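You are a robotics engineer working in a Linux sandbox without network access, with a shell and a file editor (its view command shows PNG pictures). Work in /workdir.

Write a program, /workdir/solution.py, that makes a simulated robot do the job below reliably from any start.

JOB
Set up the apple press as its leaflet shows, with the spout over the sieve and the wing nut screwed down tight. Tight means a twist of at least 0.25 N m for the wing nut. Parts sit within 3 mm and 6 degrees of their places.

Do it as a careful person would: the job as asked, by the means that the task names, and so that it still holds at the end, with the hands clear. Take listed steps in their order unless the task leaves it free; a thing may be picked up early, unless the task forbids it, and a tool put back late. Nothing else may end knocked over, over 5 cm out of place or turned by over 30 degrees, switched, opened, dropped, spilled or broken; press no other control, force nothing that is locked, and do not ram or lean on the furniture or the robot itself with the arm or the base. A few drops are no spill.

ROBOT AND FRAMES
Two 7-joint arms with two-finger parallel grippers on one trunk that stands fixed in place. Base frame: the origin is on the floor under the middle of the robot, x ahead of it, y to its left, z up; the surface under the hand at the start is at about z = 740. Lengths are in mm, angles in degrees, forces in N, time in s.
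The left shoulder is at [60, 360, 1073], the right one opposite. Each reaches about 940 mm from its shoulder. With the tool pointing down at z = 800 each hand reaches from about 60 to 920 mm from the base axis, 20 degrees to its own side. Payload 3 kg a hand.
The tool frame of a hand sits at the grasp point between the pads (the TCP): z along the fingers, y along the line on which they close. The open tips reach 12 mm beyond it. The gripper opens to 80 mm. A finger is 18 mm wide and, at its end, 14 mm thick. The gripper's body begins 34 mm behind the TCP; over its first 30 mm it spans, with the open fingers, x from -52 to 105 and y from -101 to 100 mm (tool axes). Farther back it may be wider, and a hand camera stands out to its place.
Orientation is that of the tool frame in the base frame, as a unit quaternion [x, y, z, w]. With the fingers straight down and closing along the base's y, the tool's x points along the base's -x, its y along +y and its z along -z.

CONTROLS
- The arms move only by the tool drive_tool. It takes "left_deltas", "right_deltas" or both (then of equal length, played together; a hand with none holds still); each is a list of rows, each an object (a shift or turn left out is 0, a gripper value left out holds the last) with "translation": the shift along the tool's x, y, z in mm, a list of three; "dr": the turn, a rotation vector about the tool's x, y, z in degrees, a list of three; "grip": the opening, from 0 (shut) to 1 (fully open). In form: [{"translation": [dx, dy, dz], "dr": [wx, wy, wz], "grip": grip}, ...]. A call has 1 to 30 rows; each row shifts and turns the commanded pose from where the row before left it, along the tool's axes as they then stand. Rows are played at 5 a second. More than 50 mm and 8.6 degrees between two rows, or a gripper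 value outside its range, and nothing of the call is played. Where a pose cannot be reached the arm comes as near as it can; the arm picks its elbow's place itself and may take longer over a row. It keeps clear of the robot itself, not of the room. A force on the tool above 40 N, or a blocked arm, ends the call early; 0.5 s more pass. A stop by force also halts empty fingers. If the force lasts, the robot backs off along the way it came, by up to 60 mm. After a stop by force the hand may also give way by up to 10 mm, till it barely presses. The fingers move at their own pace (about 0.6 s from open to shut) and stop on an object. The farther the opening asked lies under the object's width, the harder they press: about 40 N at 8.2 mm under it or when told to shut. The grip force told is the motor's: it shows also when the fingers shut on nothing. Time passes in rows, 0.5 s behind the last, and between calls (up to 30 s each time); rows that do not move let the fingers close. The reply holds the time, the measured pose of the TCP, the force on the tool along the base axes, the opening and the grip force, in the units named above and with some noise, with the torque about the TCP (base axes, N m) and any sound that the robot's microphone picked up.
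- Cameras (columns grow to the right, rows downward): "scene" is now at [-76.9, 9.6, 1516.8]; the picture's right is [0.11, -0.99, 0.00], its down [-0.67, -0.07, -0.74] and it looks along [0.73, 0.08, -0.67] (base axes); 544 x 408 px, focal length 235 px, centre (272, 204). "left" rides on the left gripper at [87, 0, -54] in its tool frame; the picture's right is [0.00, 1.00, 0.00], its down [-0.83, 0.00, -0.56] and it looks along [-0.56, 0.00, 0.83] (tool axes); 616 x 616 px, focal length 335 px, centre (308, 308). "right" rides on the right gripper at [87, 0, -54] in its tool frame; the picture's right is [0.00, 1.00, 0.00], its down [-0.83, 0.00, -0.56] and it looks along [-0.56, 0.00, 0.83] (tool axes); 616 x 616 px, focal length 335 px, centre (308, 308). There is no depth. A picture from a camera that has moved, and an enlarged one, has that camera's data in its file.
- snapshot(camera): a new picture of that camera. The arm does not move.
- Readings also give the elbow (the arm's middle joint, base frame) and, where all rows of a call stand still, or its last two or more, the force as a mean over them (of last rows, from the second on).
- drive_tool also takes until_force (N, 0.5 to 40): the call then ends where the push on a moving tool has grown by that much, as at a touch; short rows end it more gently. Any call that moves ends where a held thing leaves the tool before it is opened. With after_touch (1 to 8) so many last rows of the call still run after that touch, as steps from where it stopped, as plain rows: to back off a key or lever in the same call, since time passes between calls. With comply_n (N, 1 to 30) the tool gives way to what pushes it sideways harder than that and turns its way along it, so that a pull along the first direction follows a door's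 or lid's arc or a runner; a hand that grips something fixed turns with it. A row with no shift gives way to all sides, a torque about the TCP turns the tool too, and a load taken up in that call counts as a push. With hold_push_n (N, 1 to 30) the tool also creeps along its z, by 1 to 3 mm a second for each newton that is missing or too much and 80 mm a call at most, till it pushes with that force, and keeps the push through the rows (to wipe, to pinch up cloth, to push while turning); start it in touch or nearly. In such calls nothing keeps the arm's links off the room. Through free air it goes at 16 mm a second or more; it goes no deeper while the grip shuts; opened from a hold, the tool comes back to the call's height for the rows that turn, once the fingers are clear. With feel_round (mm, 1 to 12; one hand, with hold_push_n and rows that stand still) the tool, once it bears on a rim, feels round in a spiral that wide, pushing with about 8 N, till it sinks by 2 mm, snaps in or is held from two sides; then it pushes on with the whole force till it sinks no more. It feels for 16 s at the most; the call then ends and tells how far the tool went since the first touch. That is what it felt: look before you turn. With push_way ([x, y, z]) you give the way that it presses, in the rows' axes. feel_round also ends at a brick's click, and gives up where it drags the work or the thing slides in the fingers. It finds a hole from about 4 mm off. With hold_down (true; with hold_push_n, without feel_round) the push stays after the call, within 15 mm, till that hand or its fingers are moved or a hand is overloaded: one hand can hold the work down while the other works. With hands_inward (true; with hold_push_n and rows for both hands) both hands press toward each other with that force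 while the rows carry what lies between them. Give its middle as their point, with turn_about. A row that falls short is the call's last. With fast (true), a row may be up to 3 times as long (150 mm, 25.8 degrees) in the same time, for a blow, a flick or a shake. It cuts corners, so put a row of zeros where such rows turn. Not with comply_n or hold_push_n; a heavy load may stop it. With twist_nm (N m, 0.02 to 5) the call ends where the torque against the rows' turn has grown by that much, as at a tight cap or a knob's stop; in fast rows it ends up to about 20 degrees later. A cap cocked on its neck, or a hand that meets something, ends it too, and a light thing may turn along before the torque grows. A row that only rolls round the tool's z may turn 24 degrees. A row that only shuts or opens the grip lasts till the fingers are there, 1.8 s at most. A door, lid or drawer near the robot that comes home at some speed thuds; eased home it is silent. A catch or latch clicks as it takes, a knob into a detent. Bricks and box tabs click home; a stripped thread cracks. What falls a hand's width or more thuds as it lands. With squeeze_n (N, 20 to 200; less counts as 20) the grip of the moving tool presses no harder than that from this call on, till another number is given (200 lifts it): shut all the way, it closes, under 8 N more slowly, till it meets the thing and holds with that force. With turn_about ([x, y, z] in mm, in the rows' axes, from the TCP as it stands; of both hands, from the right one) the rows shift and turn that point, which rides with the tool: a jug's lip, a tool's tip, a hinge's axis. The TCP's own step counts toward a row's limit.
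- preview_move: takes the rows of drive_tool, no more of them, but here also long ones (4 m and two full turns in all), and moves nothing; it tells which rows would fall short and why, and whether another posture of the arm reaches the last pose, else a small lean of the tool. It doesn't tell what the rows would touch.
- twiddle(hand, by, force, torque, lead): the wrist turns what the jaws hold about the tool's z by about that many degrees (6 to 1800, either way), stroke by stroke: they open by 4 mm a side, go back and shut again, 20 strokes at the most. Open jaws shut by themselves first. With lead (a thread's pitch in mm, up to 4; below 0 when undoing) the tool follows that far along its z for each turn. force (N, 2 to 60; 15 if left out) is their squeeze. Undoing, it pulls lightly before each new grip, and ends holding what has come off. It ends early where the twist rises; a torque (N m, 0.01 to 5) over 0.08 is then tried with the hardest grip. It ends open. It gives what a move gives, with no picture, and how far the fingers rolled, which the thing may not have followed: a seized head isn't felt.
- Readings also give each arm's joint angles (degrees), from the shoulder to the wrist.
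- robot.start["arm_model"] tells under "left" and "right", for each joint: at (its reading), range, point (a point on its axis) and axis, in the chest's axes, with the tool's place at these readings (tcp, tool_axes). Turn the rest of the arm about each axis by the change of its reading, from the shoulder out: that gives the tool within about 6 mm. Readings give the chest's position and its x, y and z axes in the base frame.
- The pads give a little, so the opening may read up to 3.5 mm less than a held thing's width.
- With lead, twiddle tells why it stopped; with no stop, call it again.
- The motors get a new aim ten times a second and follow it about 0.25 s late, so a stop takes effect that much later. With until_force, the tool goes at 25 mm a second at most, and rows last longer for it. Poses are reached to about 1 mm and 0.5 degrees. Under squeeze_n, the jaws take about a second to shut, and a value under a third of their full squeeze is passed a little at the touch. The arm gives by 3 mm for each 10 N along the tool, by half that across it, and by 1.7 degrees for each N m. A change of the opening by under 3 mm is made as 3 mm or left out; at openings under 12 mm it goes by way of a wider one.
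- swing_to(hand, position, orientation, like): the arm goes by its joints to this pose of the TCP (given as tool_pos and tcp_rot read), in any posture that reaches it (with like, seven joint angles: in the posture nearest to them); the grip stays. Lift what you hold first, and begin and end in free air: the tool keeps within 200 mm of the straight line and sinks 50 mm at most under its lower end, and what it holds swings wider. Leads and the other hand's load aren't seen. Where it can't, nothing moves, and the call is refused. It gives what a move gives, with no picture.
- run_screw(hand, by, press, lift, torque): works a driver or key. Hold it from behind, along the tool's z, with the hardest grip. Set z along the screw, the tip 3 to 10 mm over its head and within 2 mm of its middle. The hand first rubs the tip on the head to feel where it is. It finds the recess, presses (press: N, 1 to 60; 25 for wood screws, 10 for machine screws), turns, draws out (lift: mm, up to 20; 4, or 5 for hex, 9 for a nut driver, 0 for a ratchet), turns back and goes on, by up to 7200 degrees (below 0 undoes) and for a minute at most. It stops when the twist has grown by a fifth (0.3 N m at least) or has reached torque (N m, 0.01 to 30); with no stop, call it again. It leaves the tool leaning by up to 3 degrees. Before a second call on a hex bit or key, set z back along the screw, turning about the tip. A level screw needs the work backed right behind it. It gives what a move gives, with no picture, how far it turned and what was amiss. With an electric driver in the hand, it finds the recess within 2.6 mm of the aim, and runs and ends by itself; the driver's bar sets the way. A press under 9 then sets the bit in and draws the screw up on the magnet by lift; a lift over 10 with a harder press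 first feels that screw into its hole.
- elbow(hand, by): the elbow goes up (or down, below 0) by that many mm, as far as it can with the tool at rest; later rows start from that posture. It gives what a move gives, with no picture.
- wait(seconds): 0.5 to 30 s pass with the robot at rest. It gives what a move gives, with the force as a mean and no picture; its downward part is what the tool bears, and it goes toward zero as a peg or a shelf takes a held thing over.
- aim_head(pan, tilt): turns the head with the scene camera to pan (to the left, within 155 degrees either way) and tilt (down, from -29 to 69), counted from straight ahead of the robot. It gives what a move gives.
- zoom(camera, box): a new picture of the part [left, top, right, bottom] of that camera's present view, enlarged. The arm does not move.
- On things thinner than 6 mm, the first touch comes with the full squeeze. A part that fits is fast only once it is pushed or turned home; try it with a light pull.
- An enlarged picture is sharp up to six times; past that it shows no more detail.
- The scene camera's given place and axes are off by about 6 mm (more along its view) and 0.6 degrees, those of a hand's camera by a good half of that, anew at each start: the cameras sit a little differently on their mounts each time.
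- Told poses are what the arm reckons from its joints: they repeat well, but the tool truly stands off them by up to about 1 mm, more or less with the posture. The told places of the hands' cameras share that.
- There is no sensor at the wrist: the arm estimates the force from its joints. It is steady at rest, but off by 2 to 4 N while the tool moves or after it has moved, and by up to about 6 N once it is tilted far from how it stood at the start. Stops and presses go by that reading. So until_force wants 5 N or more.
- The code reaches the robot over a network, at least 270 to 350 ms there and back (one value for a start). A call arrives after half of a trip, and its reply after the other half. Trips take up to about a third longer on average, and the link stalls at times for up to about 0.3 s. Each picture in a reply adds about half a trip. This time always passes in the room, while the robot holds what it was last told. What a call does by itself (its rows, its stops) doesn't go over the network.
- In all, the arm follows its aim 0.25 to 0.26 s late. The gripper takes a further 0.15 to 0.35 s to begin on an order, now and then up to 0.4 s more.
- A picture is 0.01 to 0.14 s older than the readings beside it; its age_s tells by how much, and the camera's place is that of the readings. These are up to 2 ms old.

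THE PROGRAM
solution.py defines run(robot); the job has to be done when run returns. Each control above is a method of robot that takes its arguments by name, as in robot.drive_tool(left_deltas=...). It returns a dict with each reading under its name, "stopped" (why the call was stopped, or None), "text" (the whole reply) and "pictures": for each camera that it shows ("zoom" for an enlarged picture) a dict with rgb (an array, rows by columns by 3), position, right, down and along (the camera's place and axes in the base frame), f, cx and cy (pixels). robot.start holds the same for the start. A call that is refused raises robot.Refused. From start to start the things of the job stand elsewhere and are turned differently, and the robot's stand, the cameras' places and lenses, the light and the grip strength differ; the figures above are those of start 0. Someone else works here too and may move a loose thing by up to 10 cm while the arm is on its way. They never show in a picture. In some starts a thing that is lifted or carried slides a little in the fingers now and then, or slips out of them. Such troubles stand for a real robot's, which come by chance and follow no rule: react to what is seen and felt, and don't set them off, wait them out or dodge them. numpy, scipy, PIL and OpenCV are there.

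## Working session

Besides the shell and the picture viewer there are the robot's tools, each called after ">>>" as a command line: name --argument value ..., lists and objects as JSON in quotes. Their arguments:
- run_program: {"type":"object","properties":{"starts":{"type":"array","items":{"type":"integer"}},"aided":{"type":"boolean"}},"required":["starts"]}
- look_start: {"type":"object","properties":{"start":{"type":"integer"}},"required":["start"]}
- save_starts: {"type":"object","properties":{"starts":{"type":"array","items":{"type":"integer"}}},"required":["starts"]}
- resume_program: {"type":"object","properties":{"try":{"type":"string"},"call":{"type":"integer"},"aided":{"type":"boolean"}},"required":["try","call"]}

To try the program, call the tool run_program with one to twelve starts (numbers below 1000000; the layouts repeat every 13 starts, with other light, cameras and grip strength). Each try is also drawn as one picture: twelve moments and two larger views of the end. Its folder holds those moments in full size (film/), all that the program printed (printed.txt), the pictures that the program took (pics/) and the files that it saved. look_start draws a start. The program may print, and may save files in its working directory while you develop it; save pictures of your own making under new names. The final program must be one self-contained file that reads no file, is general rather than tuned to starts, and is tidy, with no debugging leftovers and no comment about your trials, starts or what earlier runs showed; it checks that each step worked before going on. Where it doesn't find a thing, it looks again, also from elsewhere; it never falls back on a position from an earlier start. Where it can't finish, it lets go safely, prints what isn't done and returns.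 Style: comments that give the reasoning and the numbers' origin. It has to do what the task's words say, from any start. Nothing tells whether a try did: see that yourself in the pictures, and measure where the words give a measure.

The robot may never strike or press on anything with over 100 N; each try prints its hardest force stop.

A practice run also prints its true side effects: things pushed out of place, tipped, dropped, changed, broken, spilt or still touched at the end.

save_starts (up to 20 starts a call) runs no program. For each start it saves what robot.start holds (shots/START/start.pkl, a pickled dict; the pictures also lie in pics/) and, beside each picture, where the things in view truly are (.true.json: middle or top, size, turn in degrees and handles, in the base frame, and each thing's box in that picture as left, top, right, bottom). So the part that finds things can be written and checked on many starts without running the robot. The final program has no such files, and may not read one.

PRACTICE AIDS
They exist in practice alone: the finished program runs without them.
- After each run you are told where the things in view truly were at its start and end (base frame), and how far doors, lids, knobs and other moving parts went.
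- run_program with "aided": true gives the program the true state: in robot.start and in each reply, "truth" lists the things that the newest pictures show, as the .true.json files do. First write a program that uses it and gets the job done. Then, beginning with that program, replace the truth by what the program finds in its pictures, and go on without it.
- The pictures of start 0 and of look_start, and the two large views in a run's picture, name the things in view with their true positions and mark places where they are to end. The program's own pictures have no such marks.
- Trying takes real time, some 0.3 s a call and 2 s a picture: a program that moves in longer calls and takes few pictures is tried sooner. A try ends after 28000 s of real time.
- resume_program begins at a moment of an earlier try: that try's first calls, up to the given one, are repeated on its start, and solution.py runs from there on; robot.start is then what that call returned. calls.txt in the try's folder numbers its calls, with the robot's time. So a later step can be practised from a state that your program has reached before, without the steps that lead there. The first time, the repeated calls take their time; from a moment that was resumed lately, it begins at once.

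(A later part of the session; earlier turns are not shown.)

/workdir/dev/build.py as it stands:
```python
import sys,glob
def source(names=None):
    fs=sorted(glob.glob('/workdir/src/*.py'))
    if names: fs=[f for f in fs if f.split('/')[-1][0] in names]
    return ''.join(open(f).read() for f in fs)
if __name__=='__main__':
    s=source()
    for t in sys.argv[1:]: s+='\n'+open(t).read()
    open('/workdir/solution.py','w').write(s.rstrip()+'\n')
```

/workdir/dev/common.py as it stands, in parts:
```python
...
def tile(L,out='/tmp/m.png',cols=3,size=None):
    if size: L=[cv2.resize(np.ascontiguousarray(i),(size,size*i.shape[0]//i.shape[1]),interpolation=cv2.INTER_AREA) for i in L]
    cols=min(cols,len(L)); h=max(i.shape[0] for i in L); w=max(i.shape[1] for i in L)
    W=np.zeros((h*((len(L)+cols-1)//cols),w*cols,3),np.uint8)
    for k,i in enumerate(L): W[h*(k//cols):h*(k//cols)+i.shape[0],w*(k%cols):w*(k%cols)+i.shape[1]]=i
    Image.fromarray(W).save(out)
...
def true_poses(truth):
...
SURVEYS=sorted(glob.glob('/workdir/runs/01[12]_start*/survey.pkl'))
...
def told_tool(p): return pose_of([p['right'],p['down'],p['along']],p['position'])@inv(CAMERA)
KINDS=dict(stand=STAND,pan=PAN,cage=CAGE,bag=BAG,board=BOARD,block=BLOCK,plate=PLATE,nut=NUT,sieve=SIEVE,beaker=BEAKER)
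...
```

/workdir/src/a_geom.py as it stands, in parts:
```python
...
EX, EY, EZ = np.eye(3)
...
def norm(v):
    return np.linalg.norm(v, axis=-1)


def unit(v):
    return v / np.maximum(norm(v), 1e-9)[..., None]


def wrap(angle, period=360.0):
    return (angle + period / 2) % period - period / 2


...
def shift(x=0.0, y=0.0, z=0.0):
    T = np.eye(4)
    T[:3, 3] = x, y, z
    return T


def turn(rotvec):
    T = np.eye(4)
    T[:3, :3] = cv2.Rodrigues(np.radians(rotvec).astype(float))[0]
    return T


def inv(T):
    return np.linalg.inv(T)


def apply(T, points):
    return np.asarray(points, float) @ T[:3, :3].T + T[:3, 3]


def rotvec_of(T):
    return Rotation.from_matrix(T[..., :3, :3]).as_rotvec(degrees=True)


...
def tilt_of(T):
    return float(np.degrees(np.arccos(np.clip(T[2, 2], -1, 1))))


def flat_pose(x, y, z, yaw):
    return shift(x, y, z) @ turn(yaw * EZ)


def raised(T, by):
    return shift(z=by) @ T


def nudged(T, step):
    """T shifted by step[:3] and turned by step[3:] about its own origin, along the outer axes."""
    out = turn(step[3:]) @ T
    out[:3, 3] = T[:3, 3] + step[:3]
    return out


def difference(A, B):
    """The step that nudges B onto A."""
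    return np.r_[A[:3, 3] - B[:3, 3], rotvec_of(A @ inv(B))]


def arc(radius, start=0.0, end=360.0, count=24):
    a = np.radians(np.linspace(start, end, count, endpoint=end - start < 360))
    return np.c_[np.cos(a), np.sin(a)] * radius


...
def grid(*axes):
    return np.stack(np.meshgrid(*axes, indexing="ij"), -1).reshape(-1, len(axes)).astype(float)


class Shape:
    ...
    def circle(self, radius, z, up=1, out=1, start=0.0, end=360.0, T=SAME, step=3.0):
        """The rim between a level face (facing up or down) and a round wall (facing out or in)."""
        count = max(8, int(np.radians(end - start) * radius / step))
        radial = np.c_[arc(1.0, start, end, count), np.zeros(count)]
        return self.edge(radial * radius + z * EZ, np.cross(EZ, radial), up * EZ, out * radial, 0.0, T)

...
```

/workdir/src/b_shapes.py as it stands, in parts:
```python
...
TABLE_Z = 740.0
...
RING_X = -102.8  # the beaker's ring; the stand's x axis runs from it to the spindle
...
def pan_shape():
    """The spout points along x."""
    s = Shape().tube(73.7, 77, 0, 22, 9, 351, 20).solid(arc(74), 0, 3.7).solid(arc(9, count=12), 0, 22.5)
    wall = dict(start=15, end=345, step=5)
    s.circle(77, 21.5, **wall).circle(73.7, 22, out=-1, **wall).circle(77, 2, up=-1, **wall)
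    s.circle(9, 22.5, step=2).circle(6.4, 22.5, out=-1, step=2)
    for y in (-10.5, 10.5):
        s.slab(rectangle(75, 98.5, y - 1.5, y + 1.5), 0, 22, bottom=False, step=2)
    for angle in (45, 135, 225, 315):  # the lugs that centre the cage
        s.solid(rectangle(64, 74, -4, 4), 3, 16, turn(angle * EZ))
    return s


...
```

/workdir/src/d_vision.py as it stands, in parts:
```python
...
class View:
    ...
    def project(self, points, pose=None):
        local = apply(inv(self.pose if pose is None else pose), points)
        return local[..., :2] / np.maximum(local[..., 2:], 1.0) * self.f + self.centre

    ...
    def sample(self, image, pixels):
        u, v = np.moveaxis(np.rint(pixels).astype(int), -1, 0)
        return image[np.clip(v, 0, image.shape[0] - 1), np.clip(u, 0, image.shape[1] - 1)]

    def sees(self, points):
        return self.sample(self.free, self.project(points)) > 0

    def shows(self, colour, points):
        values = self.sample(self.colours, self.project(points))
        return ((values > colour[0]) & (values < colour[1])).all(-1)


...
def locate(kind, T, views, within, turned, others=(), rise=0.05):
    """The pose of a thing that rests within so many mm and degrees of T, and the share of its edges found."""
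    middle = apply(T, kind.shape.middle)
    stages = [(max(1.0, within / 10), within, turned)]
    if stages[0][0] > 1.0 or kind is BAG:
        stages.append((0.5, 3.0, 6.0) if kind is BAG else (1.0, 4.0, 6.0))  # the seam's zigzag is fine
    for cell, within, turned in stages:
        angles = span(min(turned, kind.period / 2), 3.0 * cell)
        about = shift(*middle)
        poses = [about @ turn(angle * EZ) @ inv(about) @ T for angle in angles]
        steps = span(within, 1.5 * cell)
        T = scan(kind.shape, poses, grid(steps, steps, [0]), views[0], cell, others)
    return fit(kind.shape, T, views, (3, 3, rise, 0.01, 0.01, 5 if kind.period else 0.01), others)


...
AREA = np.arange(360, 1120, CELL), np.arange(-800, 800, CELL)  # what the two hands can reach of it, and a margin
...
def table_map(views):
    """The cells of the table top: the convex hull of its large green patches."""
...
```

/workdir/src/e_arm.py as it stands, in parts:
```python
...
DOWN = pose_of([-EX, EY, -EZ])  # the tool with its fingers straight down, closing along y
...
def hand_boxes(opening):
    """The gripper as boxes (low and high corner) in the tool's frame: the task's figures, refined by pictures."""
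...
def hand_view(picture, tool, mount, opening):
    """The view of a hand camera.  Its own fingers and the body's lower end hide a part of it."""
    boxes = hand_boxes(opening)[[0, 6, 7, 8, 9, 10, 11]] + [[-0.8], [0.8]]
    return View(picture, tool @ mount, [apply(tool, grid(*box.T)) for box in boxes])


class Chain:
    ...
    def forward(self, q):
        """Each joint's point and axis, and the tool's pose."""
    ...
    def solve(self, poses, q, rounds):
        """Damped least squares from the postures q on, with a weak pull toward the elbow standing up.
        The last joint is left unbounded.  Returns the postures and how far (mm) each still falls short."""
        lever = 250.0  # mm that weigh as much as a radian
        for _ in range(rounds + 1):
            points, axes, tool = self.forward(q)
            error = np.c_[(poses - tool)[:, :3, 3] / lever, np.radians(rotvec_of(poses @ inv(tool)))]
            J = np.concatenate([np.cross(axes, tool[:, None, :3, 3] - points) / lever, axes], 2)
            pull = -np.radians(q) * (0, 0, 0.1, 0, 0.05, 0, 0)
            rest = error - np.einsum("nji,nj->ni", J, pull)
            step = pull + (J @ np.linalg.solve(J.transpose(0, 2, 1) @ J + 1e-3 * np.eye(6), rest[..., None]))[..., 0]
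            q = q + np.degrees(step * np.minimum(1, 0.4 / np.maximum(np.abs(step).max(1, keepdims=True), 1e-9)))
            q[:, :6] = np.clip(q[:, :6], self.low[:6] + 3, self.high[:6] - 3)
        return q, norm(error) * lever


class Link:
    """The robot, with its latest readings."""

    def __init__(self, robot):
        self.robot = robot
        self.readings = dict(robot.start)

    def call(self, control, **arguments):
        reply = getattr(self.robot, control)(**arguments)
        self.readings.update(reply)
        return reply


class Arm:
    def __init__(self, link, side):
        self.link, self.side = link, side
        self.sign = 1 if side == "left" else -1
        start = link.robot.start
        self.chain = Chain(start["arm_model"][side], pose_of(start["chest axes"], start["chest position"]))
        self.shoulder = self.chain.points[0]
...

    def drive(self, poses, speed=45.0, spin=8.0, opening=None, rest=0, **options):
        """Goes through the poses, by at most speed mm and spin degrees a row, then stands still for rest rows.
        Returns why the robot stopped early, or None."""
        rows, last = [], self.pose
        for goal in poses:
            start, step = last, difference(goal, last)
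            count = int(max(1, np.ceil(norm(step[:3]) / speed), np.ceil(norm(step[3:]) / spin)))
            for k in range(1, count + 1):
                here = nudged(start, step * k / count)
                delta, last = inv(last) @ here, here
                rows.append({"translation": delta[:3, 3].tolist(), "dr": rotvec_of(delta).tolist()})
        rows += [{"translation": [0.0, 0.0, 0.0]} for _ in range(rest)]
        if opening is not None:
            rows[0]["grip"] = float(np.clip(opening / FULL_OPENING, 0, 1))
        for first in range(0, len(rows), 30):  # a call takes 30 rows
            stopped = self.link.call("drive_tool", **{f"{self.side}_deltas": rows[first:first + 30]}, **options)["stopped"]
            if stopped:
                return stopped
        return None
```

```bash
cd /workdir; python3 - <<'E'
s=open('/workdir/src/d_vision.py').read()
s=s.replace("""    middle = apply(T, kind.shape.middle)
    stages""","""    stages""")
s=s.replace("""        about = shift(*middle)
""","""        # The pan turns about its hub: its rim then scores the same at every angle, and the spout decides.
        about = shift(*apply(T, np.zeros(3) if kind is PAN else kind.shape.middle))
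""")
s=s.replace("""        stages.append((0.5, 3.0, 6.0) if kind is BAG else (1.0, 4.0, 6.0))  # the seam's zigzag is fine""",
"""        stages.append((0.5, 3.0, 7.0) if kind is BAG else (1.0, 4.0, 9.0))  # the seam's zigzag is fine""")
s+='''def clutter(views, top, known):
    """Points on whatever else stands on the table (the leaflet, fruit), and a fence along its far edges.

    A spot in the air is free if any view shows the green table behind it; it is taken if a view shows
    something there that is neither the table nor a known thing, and it stands on other such spots."""
    xs, ys, zs = AREA[0][::3], AREA[1][::3], TABLE_Z + np.arange(36, 320, 12)
    spots = grid(xs, ys, zs)
    free, strange = np.zeros((2, len(spots)), bool)
    for view in views:
        unknown = view.free.copy()
        for shape, pose in known:
            pixels = view.project(apply(pose, shape.skin))
            if np.abs(pixels).max() < 3000:  # not behind the camera
                cv2.fillConvexPoly(unknown, cv2.convexHull(pixels.astype(np.int32)), 0)
        free |= view.shows(TABLE_COLOUR, spots) & view.sees(spots)
        strange |= view.sample(cv2.erode(unknown, np.ones((9, 9), np.uint8)), view.project(spots)) > 0
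    free, strange = (v.reshape(len(xs), len(ys), -1) for v in (free, strange))
    top = top[::3, ::3]
    base = ndimage.binary_opening(strange[..., 0] & ~free[..., 0] & ndimage.binary_erosion(top, iterations=3))
    taken = np.logical_and.accumulate(~free, axis=2) & base[..., None]
    taken &= ~ndimage.binary_erosion(taken)
    # Beyond the table there may be walls, except toward the robot.
    fence = ndimage.binary_dilation(top, iterations=3) & ~ndimage.binary_dilation(top, iterations=2)
    fence &= np.arange(len(xs))[:, None] > np.argwhere(top)[:, 0].min() + 8
    taken[..., ::2] |= fence[..., None]
    return spots[taken.ravel()]


'''
open('/workdir/src/d_vision.py','w').write(s)
s=open('/workdir/src/b_shapes.py').read()
s=s.replace("0, 22, bottom=False, step=2)","0, 22, bottom=False, step=1.5)")
open('/workdir/src/b_shapes.py','w').write(s)
s=open('/workdir/src/e_arm.py').read()
s=s.replace('''        return q, norm(error) * lever

''','''        return q, norm(error) * lever

    def postures(self, poses):
        """The posture that the robot will about take at each pose, and how strained it is (inf: out of reach)."""
        def heading_of(v):
            return np.degrees(np.arctan2(v[..., 1], v[..., 0]))

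        # The search starts from the told posture, swung toward the pose and rolled like it.
        q = np.tile(self.told, (len(poses), 1))
        swing = heading_of(poses[:, :3, 3] - self.points[0]) - heading_of(self.tool[:3, 3] - self.points[0])
        q[:, 0] += swing * np.sign(self.axes[0, 2])
        quaternion = Rotation.from_matrix((poses @ inv(self.tool))[:, :3, :3]).as_quat()
        q[:, 6] += (2 * np.degrees(np.arctan2(quaternion[:, 2], quaternion[:, 3])) - swing) * np.sign(self.axes[6, 2])
        q, short = self.solve(poses, q, 22)
        middle = (self.low[6] + self.high[6]) / 2
        q[:, 6] = wrap(q[:, 6] - middle) + middle
        room = np.minimum(q - self.low, self.high - q)
        room[:, 3] = np.minimum(room[:, 3], q[:, 3] - 27)  # at 27 degrees the elbow is straight
        strain = (np.maximum(0, 1 - room / 40) ** 2).sum(1) * 2 + (q[:, 4] / 120) ** 2 + ((q[:, 6] - middle) / 400) ** 2
        return q, np.where((short < 1.5) & (room.min(1) > 6) & (room[:, 6] > 12), strain, np.inf)

''')
s=s.replace('''    def drive(self''','''    def spheres(self, q):
        """The arm from the gripper's neck to the elbow as balls: their middles for each posture, and their radii.
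        The forearm's bar and the wrist's lobe stand out toward the robot's middle."""
        points, axes, tool = self.chain.forward(q)
        neck = [(0, 0, -150), (0, 0, -200), (0, 0, -245), (55, 0, -125), (-55, 0, -125)]
        wrist, back, inward = points[:, 4], self.sign * axes[:, 4], -self.sign * axes[:, 5]
        forearm = [(0, 0), (0, 75), (60, 85), (120, 80), (170, 10), (240, 0), (310, 0)]
        middles = [tool[:, :3, :3] @ p + tool[:, :3, 3] for p in neck]
        middles += [wrist + a * back + b * inward for a, b in forearm] + [points[:, 3]]
        return np.stack(middles, 1), np.array([48, 48, 48, 28, 28, 60, 58, 42, 42, 62, 62, 62, 78])

    def drive(self''')
open('/workdir/src/e_arm.py','w').write(s)
E
cat > src/f_plan.py <<'E'
# ======================================================================================
# Grasps, the leaflet's steps, and the choice of hand, grasp and route.
# ======================================================================================
Grasp = namedtuple("Grasp", "pose width gap cost")  # the tool in the part's frame; gap: air beside each finger


def pinch(x, y, tips, angle, lean, width, cost=0.0, gap=5.0, floor=3.0):
    """A grasp from above with the pads' middle over (x, y) and the fingertips at the height `tips`, but their
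    corners not under `floor`.  The camera is toward `angle`, and the hand leans away from it."""
    T = turn((angle - 180) * EZ) @ turn(lean * EY) @ DOWN
    tips = max(tips, floor + 8.75 * abs(T[2, 0]))  # a finger is 17.5 wide and reaches 12 beyond the TCP
    T[:3, 3] = x - 3 * T[0, 2], y - 3 * T[1, 2], tips - 12 * T[2, 2]
    return Grasp(T, width, gap, cost + (lean / 60) ** 2)


def grasps_of(kind):
    """The ways to hold a part.  Beside the spindle only some leave room for the gripper's body (202 long, 38 thick):
    the planner finds out which.  Costly ones hold less well and serve to bring a part within reach."""
    leans, both = (-25, -15, 0, 15, 25, 35, 45), (0, 180)
    if kind is BEAKER:
        return [pinch(0, 0, 35, 0, lean, 56) for lean in leans]
    if kind is SIEVE:  # by the collar, above the beaker's rim
        return [pinch(0, 0, 19.5, 0, lean, 58) for lean in leans]
    if kind is PLATE:
        return [pinch(0, 0, 0, 0, lean, 30, floor=9) for lean in leans]
    if kind is CAGE:  # by the wall; the body has to lean past the spindle and still clear the rim
        return [pinch(58.8, side * -2, 69, side * 90, lean, 8, gap=7) for side in (1, -1) for lean in (42, 48)]
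    if kind is PAN:  # by the spout, or by the rim between the lugs
        return ([pinch(89, 0, 0, angle, lean, 24, floor=2.5) for angle in both for lean in leans] +
                [pinch(*arc(75.3, at, at, 1)[0], 0, at + side, lean, 3.3, 2.0, gap=6, floor=6)
                 for at in (70, 90, 110, 160, 180, 200, 250, 270, 290) for side in (90, -90) for lean in (0, 25, 45)])
    if kind is BAG:  # from the flat side to the round one, or else from the notch outward
        return ([pinch(x, 25.7, 56, angle, lean, 48, 0.01 * abs(x)) for x in (-27, -23, 23, 27) for angle in both for lean in leans] +
                [pinch(*arc(30.4, at, at, 1)[0], 55, at + side, lean, 43, 2.5, gap=3)
                 for at in (50, 70, 90, 110, 130) for side in (90, -90) for lean in (0, 25, 45)])
    if kind is BOARD:  # by the batten, across or end to end
        return ([pinch(x, 29.75, 0, angle, lean, 15.5, 0.01 * abs(x), floor=16.5)
                 for x in (-24, 0, 24) for angle in both for lean in leans] +
                [pinch(0, 29.75, 0, angle, lean, 68, 0.2, floor=16.5) for angle in (90, -90) for lean in leans])
    if kind is BLOCK:
        return [pinch(x, 0, 0, 0, lean, 20, 0.01 * abs(x), gap=4.5) for x in (-32, -26, 0, 26, 32) for lean in leans]
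    # The nut lies on its side.  A wing is taken from its sloping lower edge to the corner opposite (19.4 degrees
    # off the axis), which leaves the hole free.  An upright nut is taken by its hub.
    lying = [pinch(side * 30.7, 7.15, 6.5, angle + side * 19.4, lean, 27) for side in (1, -1) for angle in both for lean in leans]
    return ([grasp._replace(pose=inv(NUT.rest) @ grasp.pose) for grasp in lying] +
            [pinch(0, 0, 13, angle, 0, 30) for angle in both])


GRASPS = {kind.name: grasps_of(kind) for kind in PARTS}

# The leaflet's steps 2 to 11.  `places` are in the stand's frame; the heights add up from the parts' sizes.  `entry` is
# how far above its place a part is still clear of what it has to go into, `over` of everything.  A bag sinks 8 below
# the cage's rim, where no finger fits, and so slides the last `drop` by itself.
Step = namedtuple("Step", "kind places entry over drop")
STEPS = (
    Step(BEAKER, [shift(RING_X, 0, 18)], 11, 95, 0),
    Step(SIEVE, [shift(RING_X, 0, 50.5)], 23, 65, 0),
    Step(PAN, [flat_pose(0, 0, 80, 180)], 192, 215, 0),
    Step(CAGE, [shift(z=84)], 25, 212, 0),
    Step(BAG, [flat_pose(0, 0, 84, yaw) for yaw in (90, -90)], 86, 212, 32),
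    Step(BOARD, [flat_pose(0, 0, 156, yaw) for yaw in (90, -90)], 20, 140, 0),
    Step(BLOCK, [shift(0, y, 188) for y in (23, -23)], 8, 108, 0),
    Step(BLOCK, [flat_pose(x, 0, 208, 90) for x in (23, -23)], 8, 88, 0),
    Step(PLATE, [shift(z=228)], 44, 68, 0),
    Step(NUT, [shift(z=264)], 8, 32, 0),
)
LOOK_HEIGHT = 90.0  # from so far above its grasp, the hand's camera has a whole part in view


class Thing:
    def __init__(self, kind, pose):
        self.kind, self.pose, self.placed = kind, pose, False


class Room:
    """What is in the way, as points."""

    def __init__(self, points):
        self.points, self.tree = points, cKDTree(points)

    def around_hand(self, T, opening):
        """The air (mm) around the fingers and around the rest of the gripper."""
        boxes = hand_boxes(opening)
        near = self.points[self.tree.query_ball_point(apply(T, (15, 0, -50)), 175)]
        local = apply(inv(T), near)[:, None]
        air = norm(np.maximum(np.maximum(boxes[:, 0] - local, local - boxes[:, 1]), 0)).min(0, initial=60.0)
        lowest = (boxes * T[2, :3]).min(1).sum(1) + T[2, 3] - TABLE_Z
        air = np.minimum(air, lowest)
        return air[6:].min(), air[:6].min()

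    def around_arm(self, arm, q):
        middles, radii = arm.spheres(q)
        return (np.minimum(self.tree.query(middles)[0], middles[..., 2] - TABLE_Z) - radii).min(1)

    def around_points(self, points):
        return min(self.tree.query(points, distance_upper_bound=60)[0].min(), points[:, 2].min() - TABLE_Z)


def turns_of(kind, pose):
    """The turns about its own axis that leave a part at this pose as it is."""
    if kind is NUT:
        return np.arange(0, 360, 15) if tilt_of(pose) < 20 else [0]
    return np.arange(0, 360, kind.period or 15)


def rate_grasps(arm, kind, pose, lift, room):
    """For each grasp of a part at this pose: the least cost of having the hand there and up to `lift` above it
    (inf if it can't be had), and the part's pose, turned about its axis, at which that cost is met."""
    grasps = GRASPS[kind.name]
    turned = np.array([pose @ turn(angle * EZ) for angle in turns_of(kind, pose)])
    tools = (turned[None] @ np.array([grasp.pose for grasp in grasps])[:, None]).reshape(-1, 4, 4)
    q, strain = arm.chain.postures(np.concatenate([tools, raised(tools, lift)]))
    low, high = np.split(q, 2)
    air = np.min([room.around_arm(arm, low + wrap(high - low) * part) for part in (0, 0.5, 1)], 0)
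    costs = np.maximum(*np.split(strain, 2)) + np.where(air < 10, np.inf, 2 * np.maximum(0, 1 - air / 50) ** 2)
    costs, tools = costs.reshape(len(grasps), -1), tools.reshape(len(grasps), -1, 4, 4)
    best, best_pose = np.full(len(grasps), np.inf), [pose] * len(grasps)
    for i, grasp in enumerate(grasps):
        for j in np.argsort(costs[i]):
            if costs[i, j] >= best[i]:
                break
            fingers, body = np.inf, np.inf
            for height in [h for h in (0, 12, 30, 55, 85, 120, 160) if h < lift] + [lift]:
                fingers, body = np.minimum((fingers, body), room.around_hand(raised(tools[i, j], height), grasp.width + 2 * grasp.gap))
                if fingers < 0.8 or body < 3:
                    break
            else:
                cost = costs[i, j] + 2 * max(0, 1 - body / 16) ** 2 + max(0, 1 - fingers / 3) ** 2
                if cost < best[i]:
                    best[i], best_pose[i] = cost, turned[j]
    return best, best_pose


def sweep(A, B, laps):
    """Poses from A to B, a row apart.  What turns about the vertical does so the short way round, plus `laps`."""
    quaternion = Rotation.from_matrix((B @ inv(A))[:3, :3]).as_quat()
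    twist = wrap(2 * np.degrees(np.arctan2(quaternion[2], quaternion[3]))) + 360 * laps
    swing, move = rotvec_of(turn(-twist * EZ) @ B @ inv(A)), B[:3, 3] - A[:3, 3]
    count = int(max(np.hypot(twist, norm(swing)) / 7.9, norm(move) / 40)) + 1
    poses = []
    for part in np.arange(1, count + 1) / count:
        T = turn(part * twist * EZ) @ turn(part * swing) @ A
        T[:3, 3] = A[:3, 3] + part * move
        poses.append(T)
    return poses


def find_route(arm, start, q7, goal, opening, room, load=None):
    """Poses that take the hand up, across and down to the goal, or None.  The way across keeps 22 mm of air, since
    the arm lags and cuts corners.  `load` are the points of a held part in the tool's frame."""
    lowest = max(start[2, 3], goal[2, 3])
    heights = [lowest] + [z for z in TABLE_Z + np.array([130, 190, 260, 330, 400]) if z > lowest + 10]
    for pull, height in itertools.product((0, 130, 260), heights):
        A, B = raised(start, height - start[2, 3]), raised(goal, height - goal[2, 3])
        for laps in (0, -1, 1):
            across = sweep(A, B, laps)
            # A bow toward the shoulder gets round the spindle and keeps a leaning hand within reach.
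            bow = pull * unit((arm.shoulder - (A + B)[:3, 3] / 2) * (1, 1, 0))
            if pull and len(across) < 20:
                across = [T for pair in zip([A] + across, across) for T in (nudged(pair[0], difference(*pair[::-1]) / 2), pair[1])]
            across = [shift(*bow * np.sin(np.pi * (k + 1) / len(across))) @ T for k, T in enumerate(across)]
            up, down = sweep(start, A, 0), sweep(B, goal, 0)
            way = up + across + down
            q, strain = arm.chain.postures(np.array(way))
            q[:, 6] = np.unwrap(np.r_[q7, q[:, 6]], period=360)[1:]
            if q[:, 6].min() < arm.chain.low[6] + 8 or q[:, 6].max() > arm.chain.high[6] - 8:
                continue
            if np.isinf(strain[len(up):]).any() or np.abs(np.diff(q, axis=0)).max() > 40 or room.around_arm(arm, q).min() < 5:
                break
            if all(min(room.around_hand(T, opening)) > 22 and (load is None or room.around_points(apply(T, load)) > 22)
                   for T in [A] + across) and all(min(room.around_hand(T, opening)) > 0.5 for T in up[1:] + down):
                return way
            break
    return None


E
cat > dev/t_plan.py <<'E'
exec(open('/workdir/dev/common.py').read())
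CAL=pickle.load(open('/tmp/cal.pkl','rb'))
class R: pass
IM=[]
for f in SURVEYS[int(sys.argv[1])::int(sys.argv[2])]:
    truth,log,start=pickle.load(open(f,'rb')); tp=true_poses(truth)
    r=R(); r.start=start; link=Link(r); arms=[Arm(link,s) for s in('left','right')]
    L=[e for e in log if e['tag'] in('survey','stand')]
    views=[hand_view(e['pic'],shift(*CAL[f,e['side']][2])@told_tool(e['pic']),CAL[f,e['side']][0],80) for e in L]
    top=table_map(views); things=[Thing(KINDS[n],T) for n,T in tp]; t0=time.time()
    cl=clutter(views,top,[(t.kind.shape,t.pose) for t in things]); tc=time.time()-t0
    pickle.dump((top,cl),open(f[:-4]+'_clutter.pkl','wb'))
    im=np.dstack([top*60]*3).astype(np.uint8).copy()
    for p in cl[np.argsort(cl[:,2])]: cv2.circle(im,(int((p[1]+800)/4),int((p[0]-360)/4)),2,(255,int((p[2]-740)*.8),0),-1)
    for t in things:
        for p in apply(t.pose,t.kind.shape.skin): im[int((p[0]-360)/4),int((p[1]+800)/4)]=(0,200,255)
    IM.append(im[::-1,::-1])
    S=[t for t in things if t.kind is STAND][0].pose; s=''
    def room(w=None): return Room(np.vstack([cl]+[apply(t.pose,t.kind.shape.skin) for t in things if t is not w]))
    for st in STEPS:
        places=list(st.places)
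        while places:
            opts=[]; rm=room(); cand=[t for t in things if t.kind is st.kind and not t.placed]; G=GRASPS[st.kind.name]; gc=np.array([g.cost for g in G])
            for a in arms:
                pk=[rate_grasps(a,st.kind,t.pose,LOOK_HEIGHT,rm) for t in cand]
                pl=[rate_grasps(a,st.kind,raised(S@P,st.drop),st.over-st.drop,rm) for P in places]
                for (t,x),(k,y) in itertools.product(zip(cand,pk),enumerate(pl)):
                    c=x[0]+y[0]+gc; i=c.argmin(); opts.append((c[i],t,k,a,i,x,y))
            c,t,k,a,i,x,y=min(opts,key=lambda o:o[0])
            if np.isinf(c): s+=f" {st.kind.name.split()[-1]}:NONE(pick {min((o[5][0]+gc).min() for o in opts):.1f} place {min((o[6][0]+gc).min() for o in opts):.1f})"
            else:
                A=raised(x[1][i]@G[i].pose,40); B=raised(y[1][i]@G[i].pose,st.over-st.drop)
                w=find_route(a,A,a.chain.postures(A[None])[0][0,6],B,G[i].width,room(t),apply(inv(G[i].pose),st.kind.shape.skin[::4]))
                s+=f" {st.kind.name.split()[-1][:4]}:{a.side[0]}{i}/{c:.1f}/{len(w) if w else 'NOROUTE'}"
            t.placed=True; t.pose=S@places.pop(k)
    print(f[-13:-11],s,round(tc,1),round(time.time()-t0),flush=True)
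tile(IM,f'/tmp/m{sys.argv[1]}.png',cols=4)
E
export OMP_NUM_THREADS=1; python3 dev/t_plan.py 0 2 & python3 dev/t_plan.py 1 2; wait; python3 -c "
from PIL import Image
a,b=Image.open('/tmp/m0.png'),Image.open('/tmp/m1.png'); W=Image.new('RGB',(a.width,a.height+b.height)); W.paste(a,(0,0)); W.paste(b,(0,a.height)); W.save('/tmp/m.png')"
```

```text
t0  beak:r1/0.1/13 siev:l2/0.1/10 pan:l43/4.6/33 cage:r2/1.6/36 bag:l3/1.0/24 bag:l18/1.8/20 boar:r5/1.3/31 board:NONE(pick 0.7 place 1.1) bloc:l11/0.5/20 bloc:r11/0.8/33 block:NONE(pick inf place 0.4) block:NONE(pick inf place 0.6) plat:r2/0.0/18 nut:l22/0.5/24 0.6 19
t1  beak:l1/0.2/20 siev:l3/0.2/26 pan:l1/0.7/14 cage:r0/1.6/18 bag:l39/0.8/21 bag:l39/1.1/34 boar:r55/1.3/27 board:NONE(pick inf place 0.5) bloc:r11/0.6/34 bloc:r3/0.9/19 bloc:r29/0.4/13 bloc:l29/0.7/19 plat:l2/0.0/16 nut:r22/0.4/23 0.7 21
t3  beak:l4/0.3/15 siev:l4/0.2/18 pan:l1/0.9/30 cage:l2/1.6/16 bag:l39/0.8/19 bag:NONE(pick inf place 0.7) boar:r8/1.3/20 boar:l55/3.0/24 bloc:r11/0.5/24 bloc:r11/1.0/18 bloc:r29/0.4/20 bloc:r29/0.7/14 plat:r2/0.0/16 nut:l22/0.4/25 0.6 18
10  beak:l3/0.1/25 siev:l2/0.1/10 pan:l49/6.6/15 cage:r0/1.6/16 bag:l18/0.7/19 bag:NONE(pick 3.4 place 0.7) boar:r39/0.6/20 boar:r29/1.3/21 bloc:l11/0.6/20 bloc:r11/0.9/38 bloc:r3/0.5/17 bloc:l29/0.7/17 plat:r3/0.1/20 nut:l17/0.4/27 0.6 21
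12  beak:r5/1.1/42 siev:l0/1.1/21 pan:l34/4.7/16 cage:r2/1.6/14 bag:l3/1.0/15 bag:l52/1.4/22 boar:r4/0.6/19 boar:r54/2.1/19 bloc:r10/0.6/21 bloc:r3/0.9/19 bloc:r3/0.5/29 bloc:r5/1.1/12 plat:r3/0.2/20 nut:l1/0.4/26 0.6 25
15  beak:r1/0.1/7 siev:l3/0.1/23 pan:l1/0.5/14 cage:r2/1.7/14 bag:l18/0.9/34 bag:l52/1.3/28 boar:r39/0.6/22 boar:r3/1.2/18 bloc:r11/0.5/30 bloc:r11/0.8/34 bloc:r3/0.4/15 bloc:l3/0.7/20 plat:r2/0.0/22 nut:l10/0.5/23 0.7 24
20  beak:r1/0.1/8 siev:l3/0.1/24 pan:l1/0.4/22 cage:r2/1.7/34 bag:l18/0.8/21 bag:l39/0.9/34 boar:r39/1.1/15 boar:r29/1.4/20 bloc:r11/0.6/22 bloc:r11/0.8/38 bloc:l3/0.5/20 block:NONE(pick inf place 0.6) plat:r3/0.1/22 nut:l18/0.7/27 0.6 21
22  beak:l2/0.1/11 siev:r2/0.1/16 pan:l1/0.4/14 cage:r2/1.7/36 bag:l18/0.8/20 bag:l39/0.9/35 boar:r38/1.3/30 board:NONE(pick 0.1 place 0.5) bloc:r11/0.6/34 bloc:r11/0.8/34 bloc:r29/0.4/21 bloc:r29/0.7/13 plat:r2/0.0/19 nut:l1/0.4/20 0.6 22
24  beak:r1/0.1/8 siev:l3/0.1/25 pan:l1/0.4/14 cage:r2/1.6/38 bag:l18/0.8/31 bag:NONE(pick 0.3 place 1.2) boar:r8/1.3/19 boar:r28/1.3/18 bloc:r11/0.5/33 bloc:r11/0.8/30 bloc:l3/0.4/14 bloc:l29/0.7/20 plat:l1/0.1/18 nut:l1/0.5/22 0.6 21
31  beak:r1/0.1/9 siev:l2/0.1/15 pan:l1/0.3/14 cage:r0/2.5/17 bag:l18/0.8/30 bag:l52/1.1/19 boar:r8/1.3/16 board:NONE(pick 1.3 place 0.7) bloc:r11/0.5/27 bloc:r11/0.8/27 bloc:r29/0.5/19 bloc:r28/1.0/20 plat:r2/0.0/20 nut:NONE(pick 1.6 place 0.0) 0.7 22
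t4  beak:r1/0.1/8 siev:l2/0.1/10 pan:l1/0.4/15 cage:l2/1.6/13 bag:l18/0.8/27 bag:l52/1.6/20 boar:r8/1.3/17 boar:r29/2.1/19 bloc:r11/0.6/38 bloc:r11/0.9/38 bloc:l4/0.8/21 block:NONE(pick inf place 0.6) plat:r1/0.1/20 nut:l1/0.4/24 0.6 23
t6  beak:r1/0.1/13 siev:l1/0.1/18 pan:l1/0.6/15 cage:l2/1.5/16 bag:l18/0.7/19 bag:l19/2.0/43 boar:r29/1.3/22 boar:r5/1.5/30 bloc:r11/0.5/30 bloc:r11/0.9/17 bloc:r29/0.5/14 block:NONE(pick inf place 0.6) plat:r3/0.1/22 nut:l17/0.5/22 0.7 21
t8  beak:r1/0.1/13 siev:r1/0.1/13 pan:l64/4.8/33 cage:r0/1.6/18 bag:l18/0.8/29 bag:l39/2.6/34 boar:r39/1.2/32 boar:r41/1.4/36 bloc:r11/0.6/21 bloc:r11/0.8/23 bloc:l3/0.4/13 bloc:r3/0.7/19 plat:r2/0.0/21 nut:l17/0.4/20 0.6 22
```

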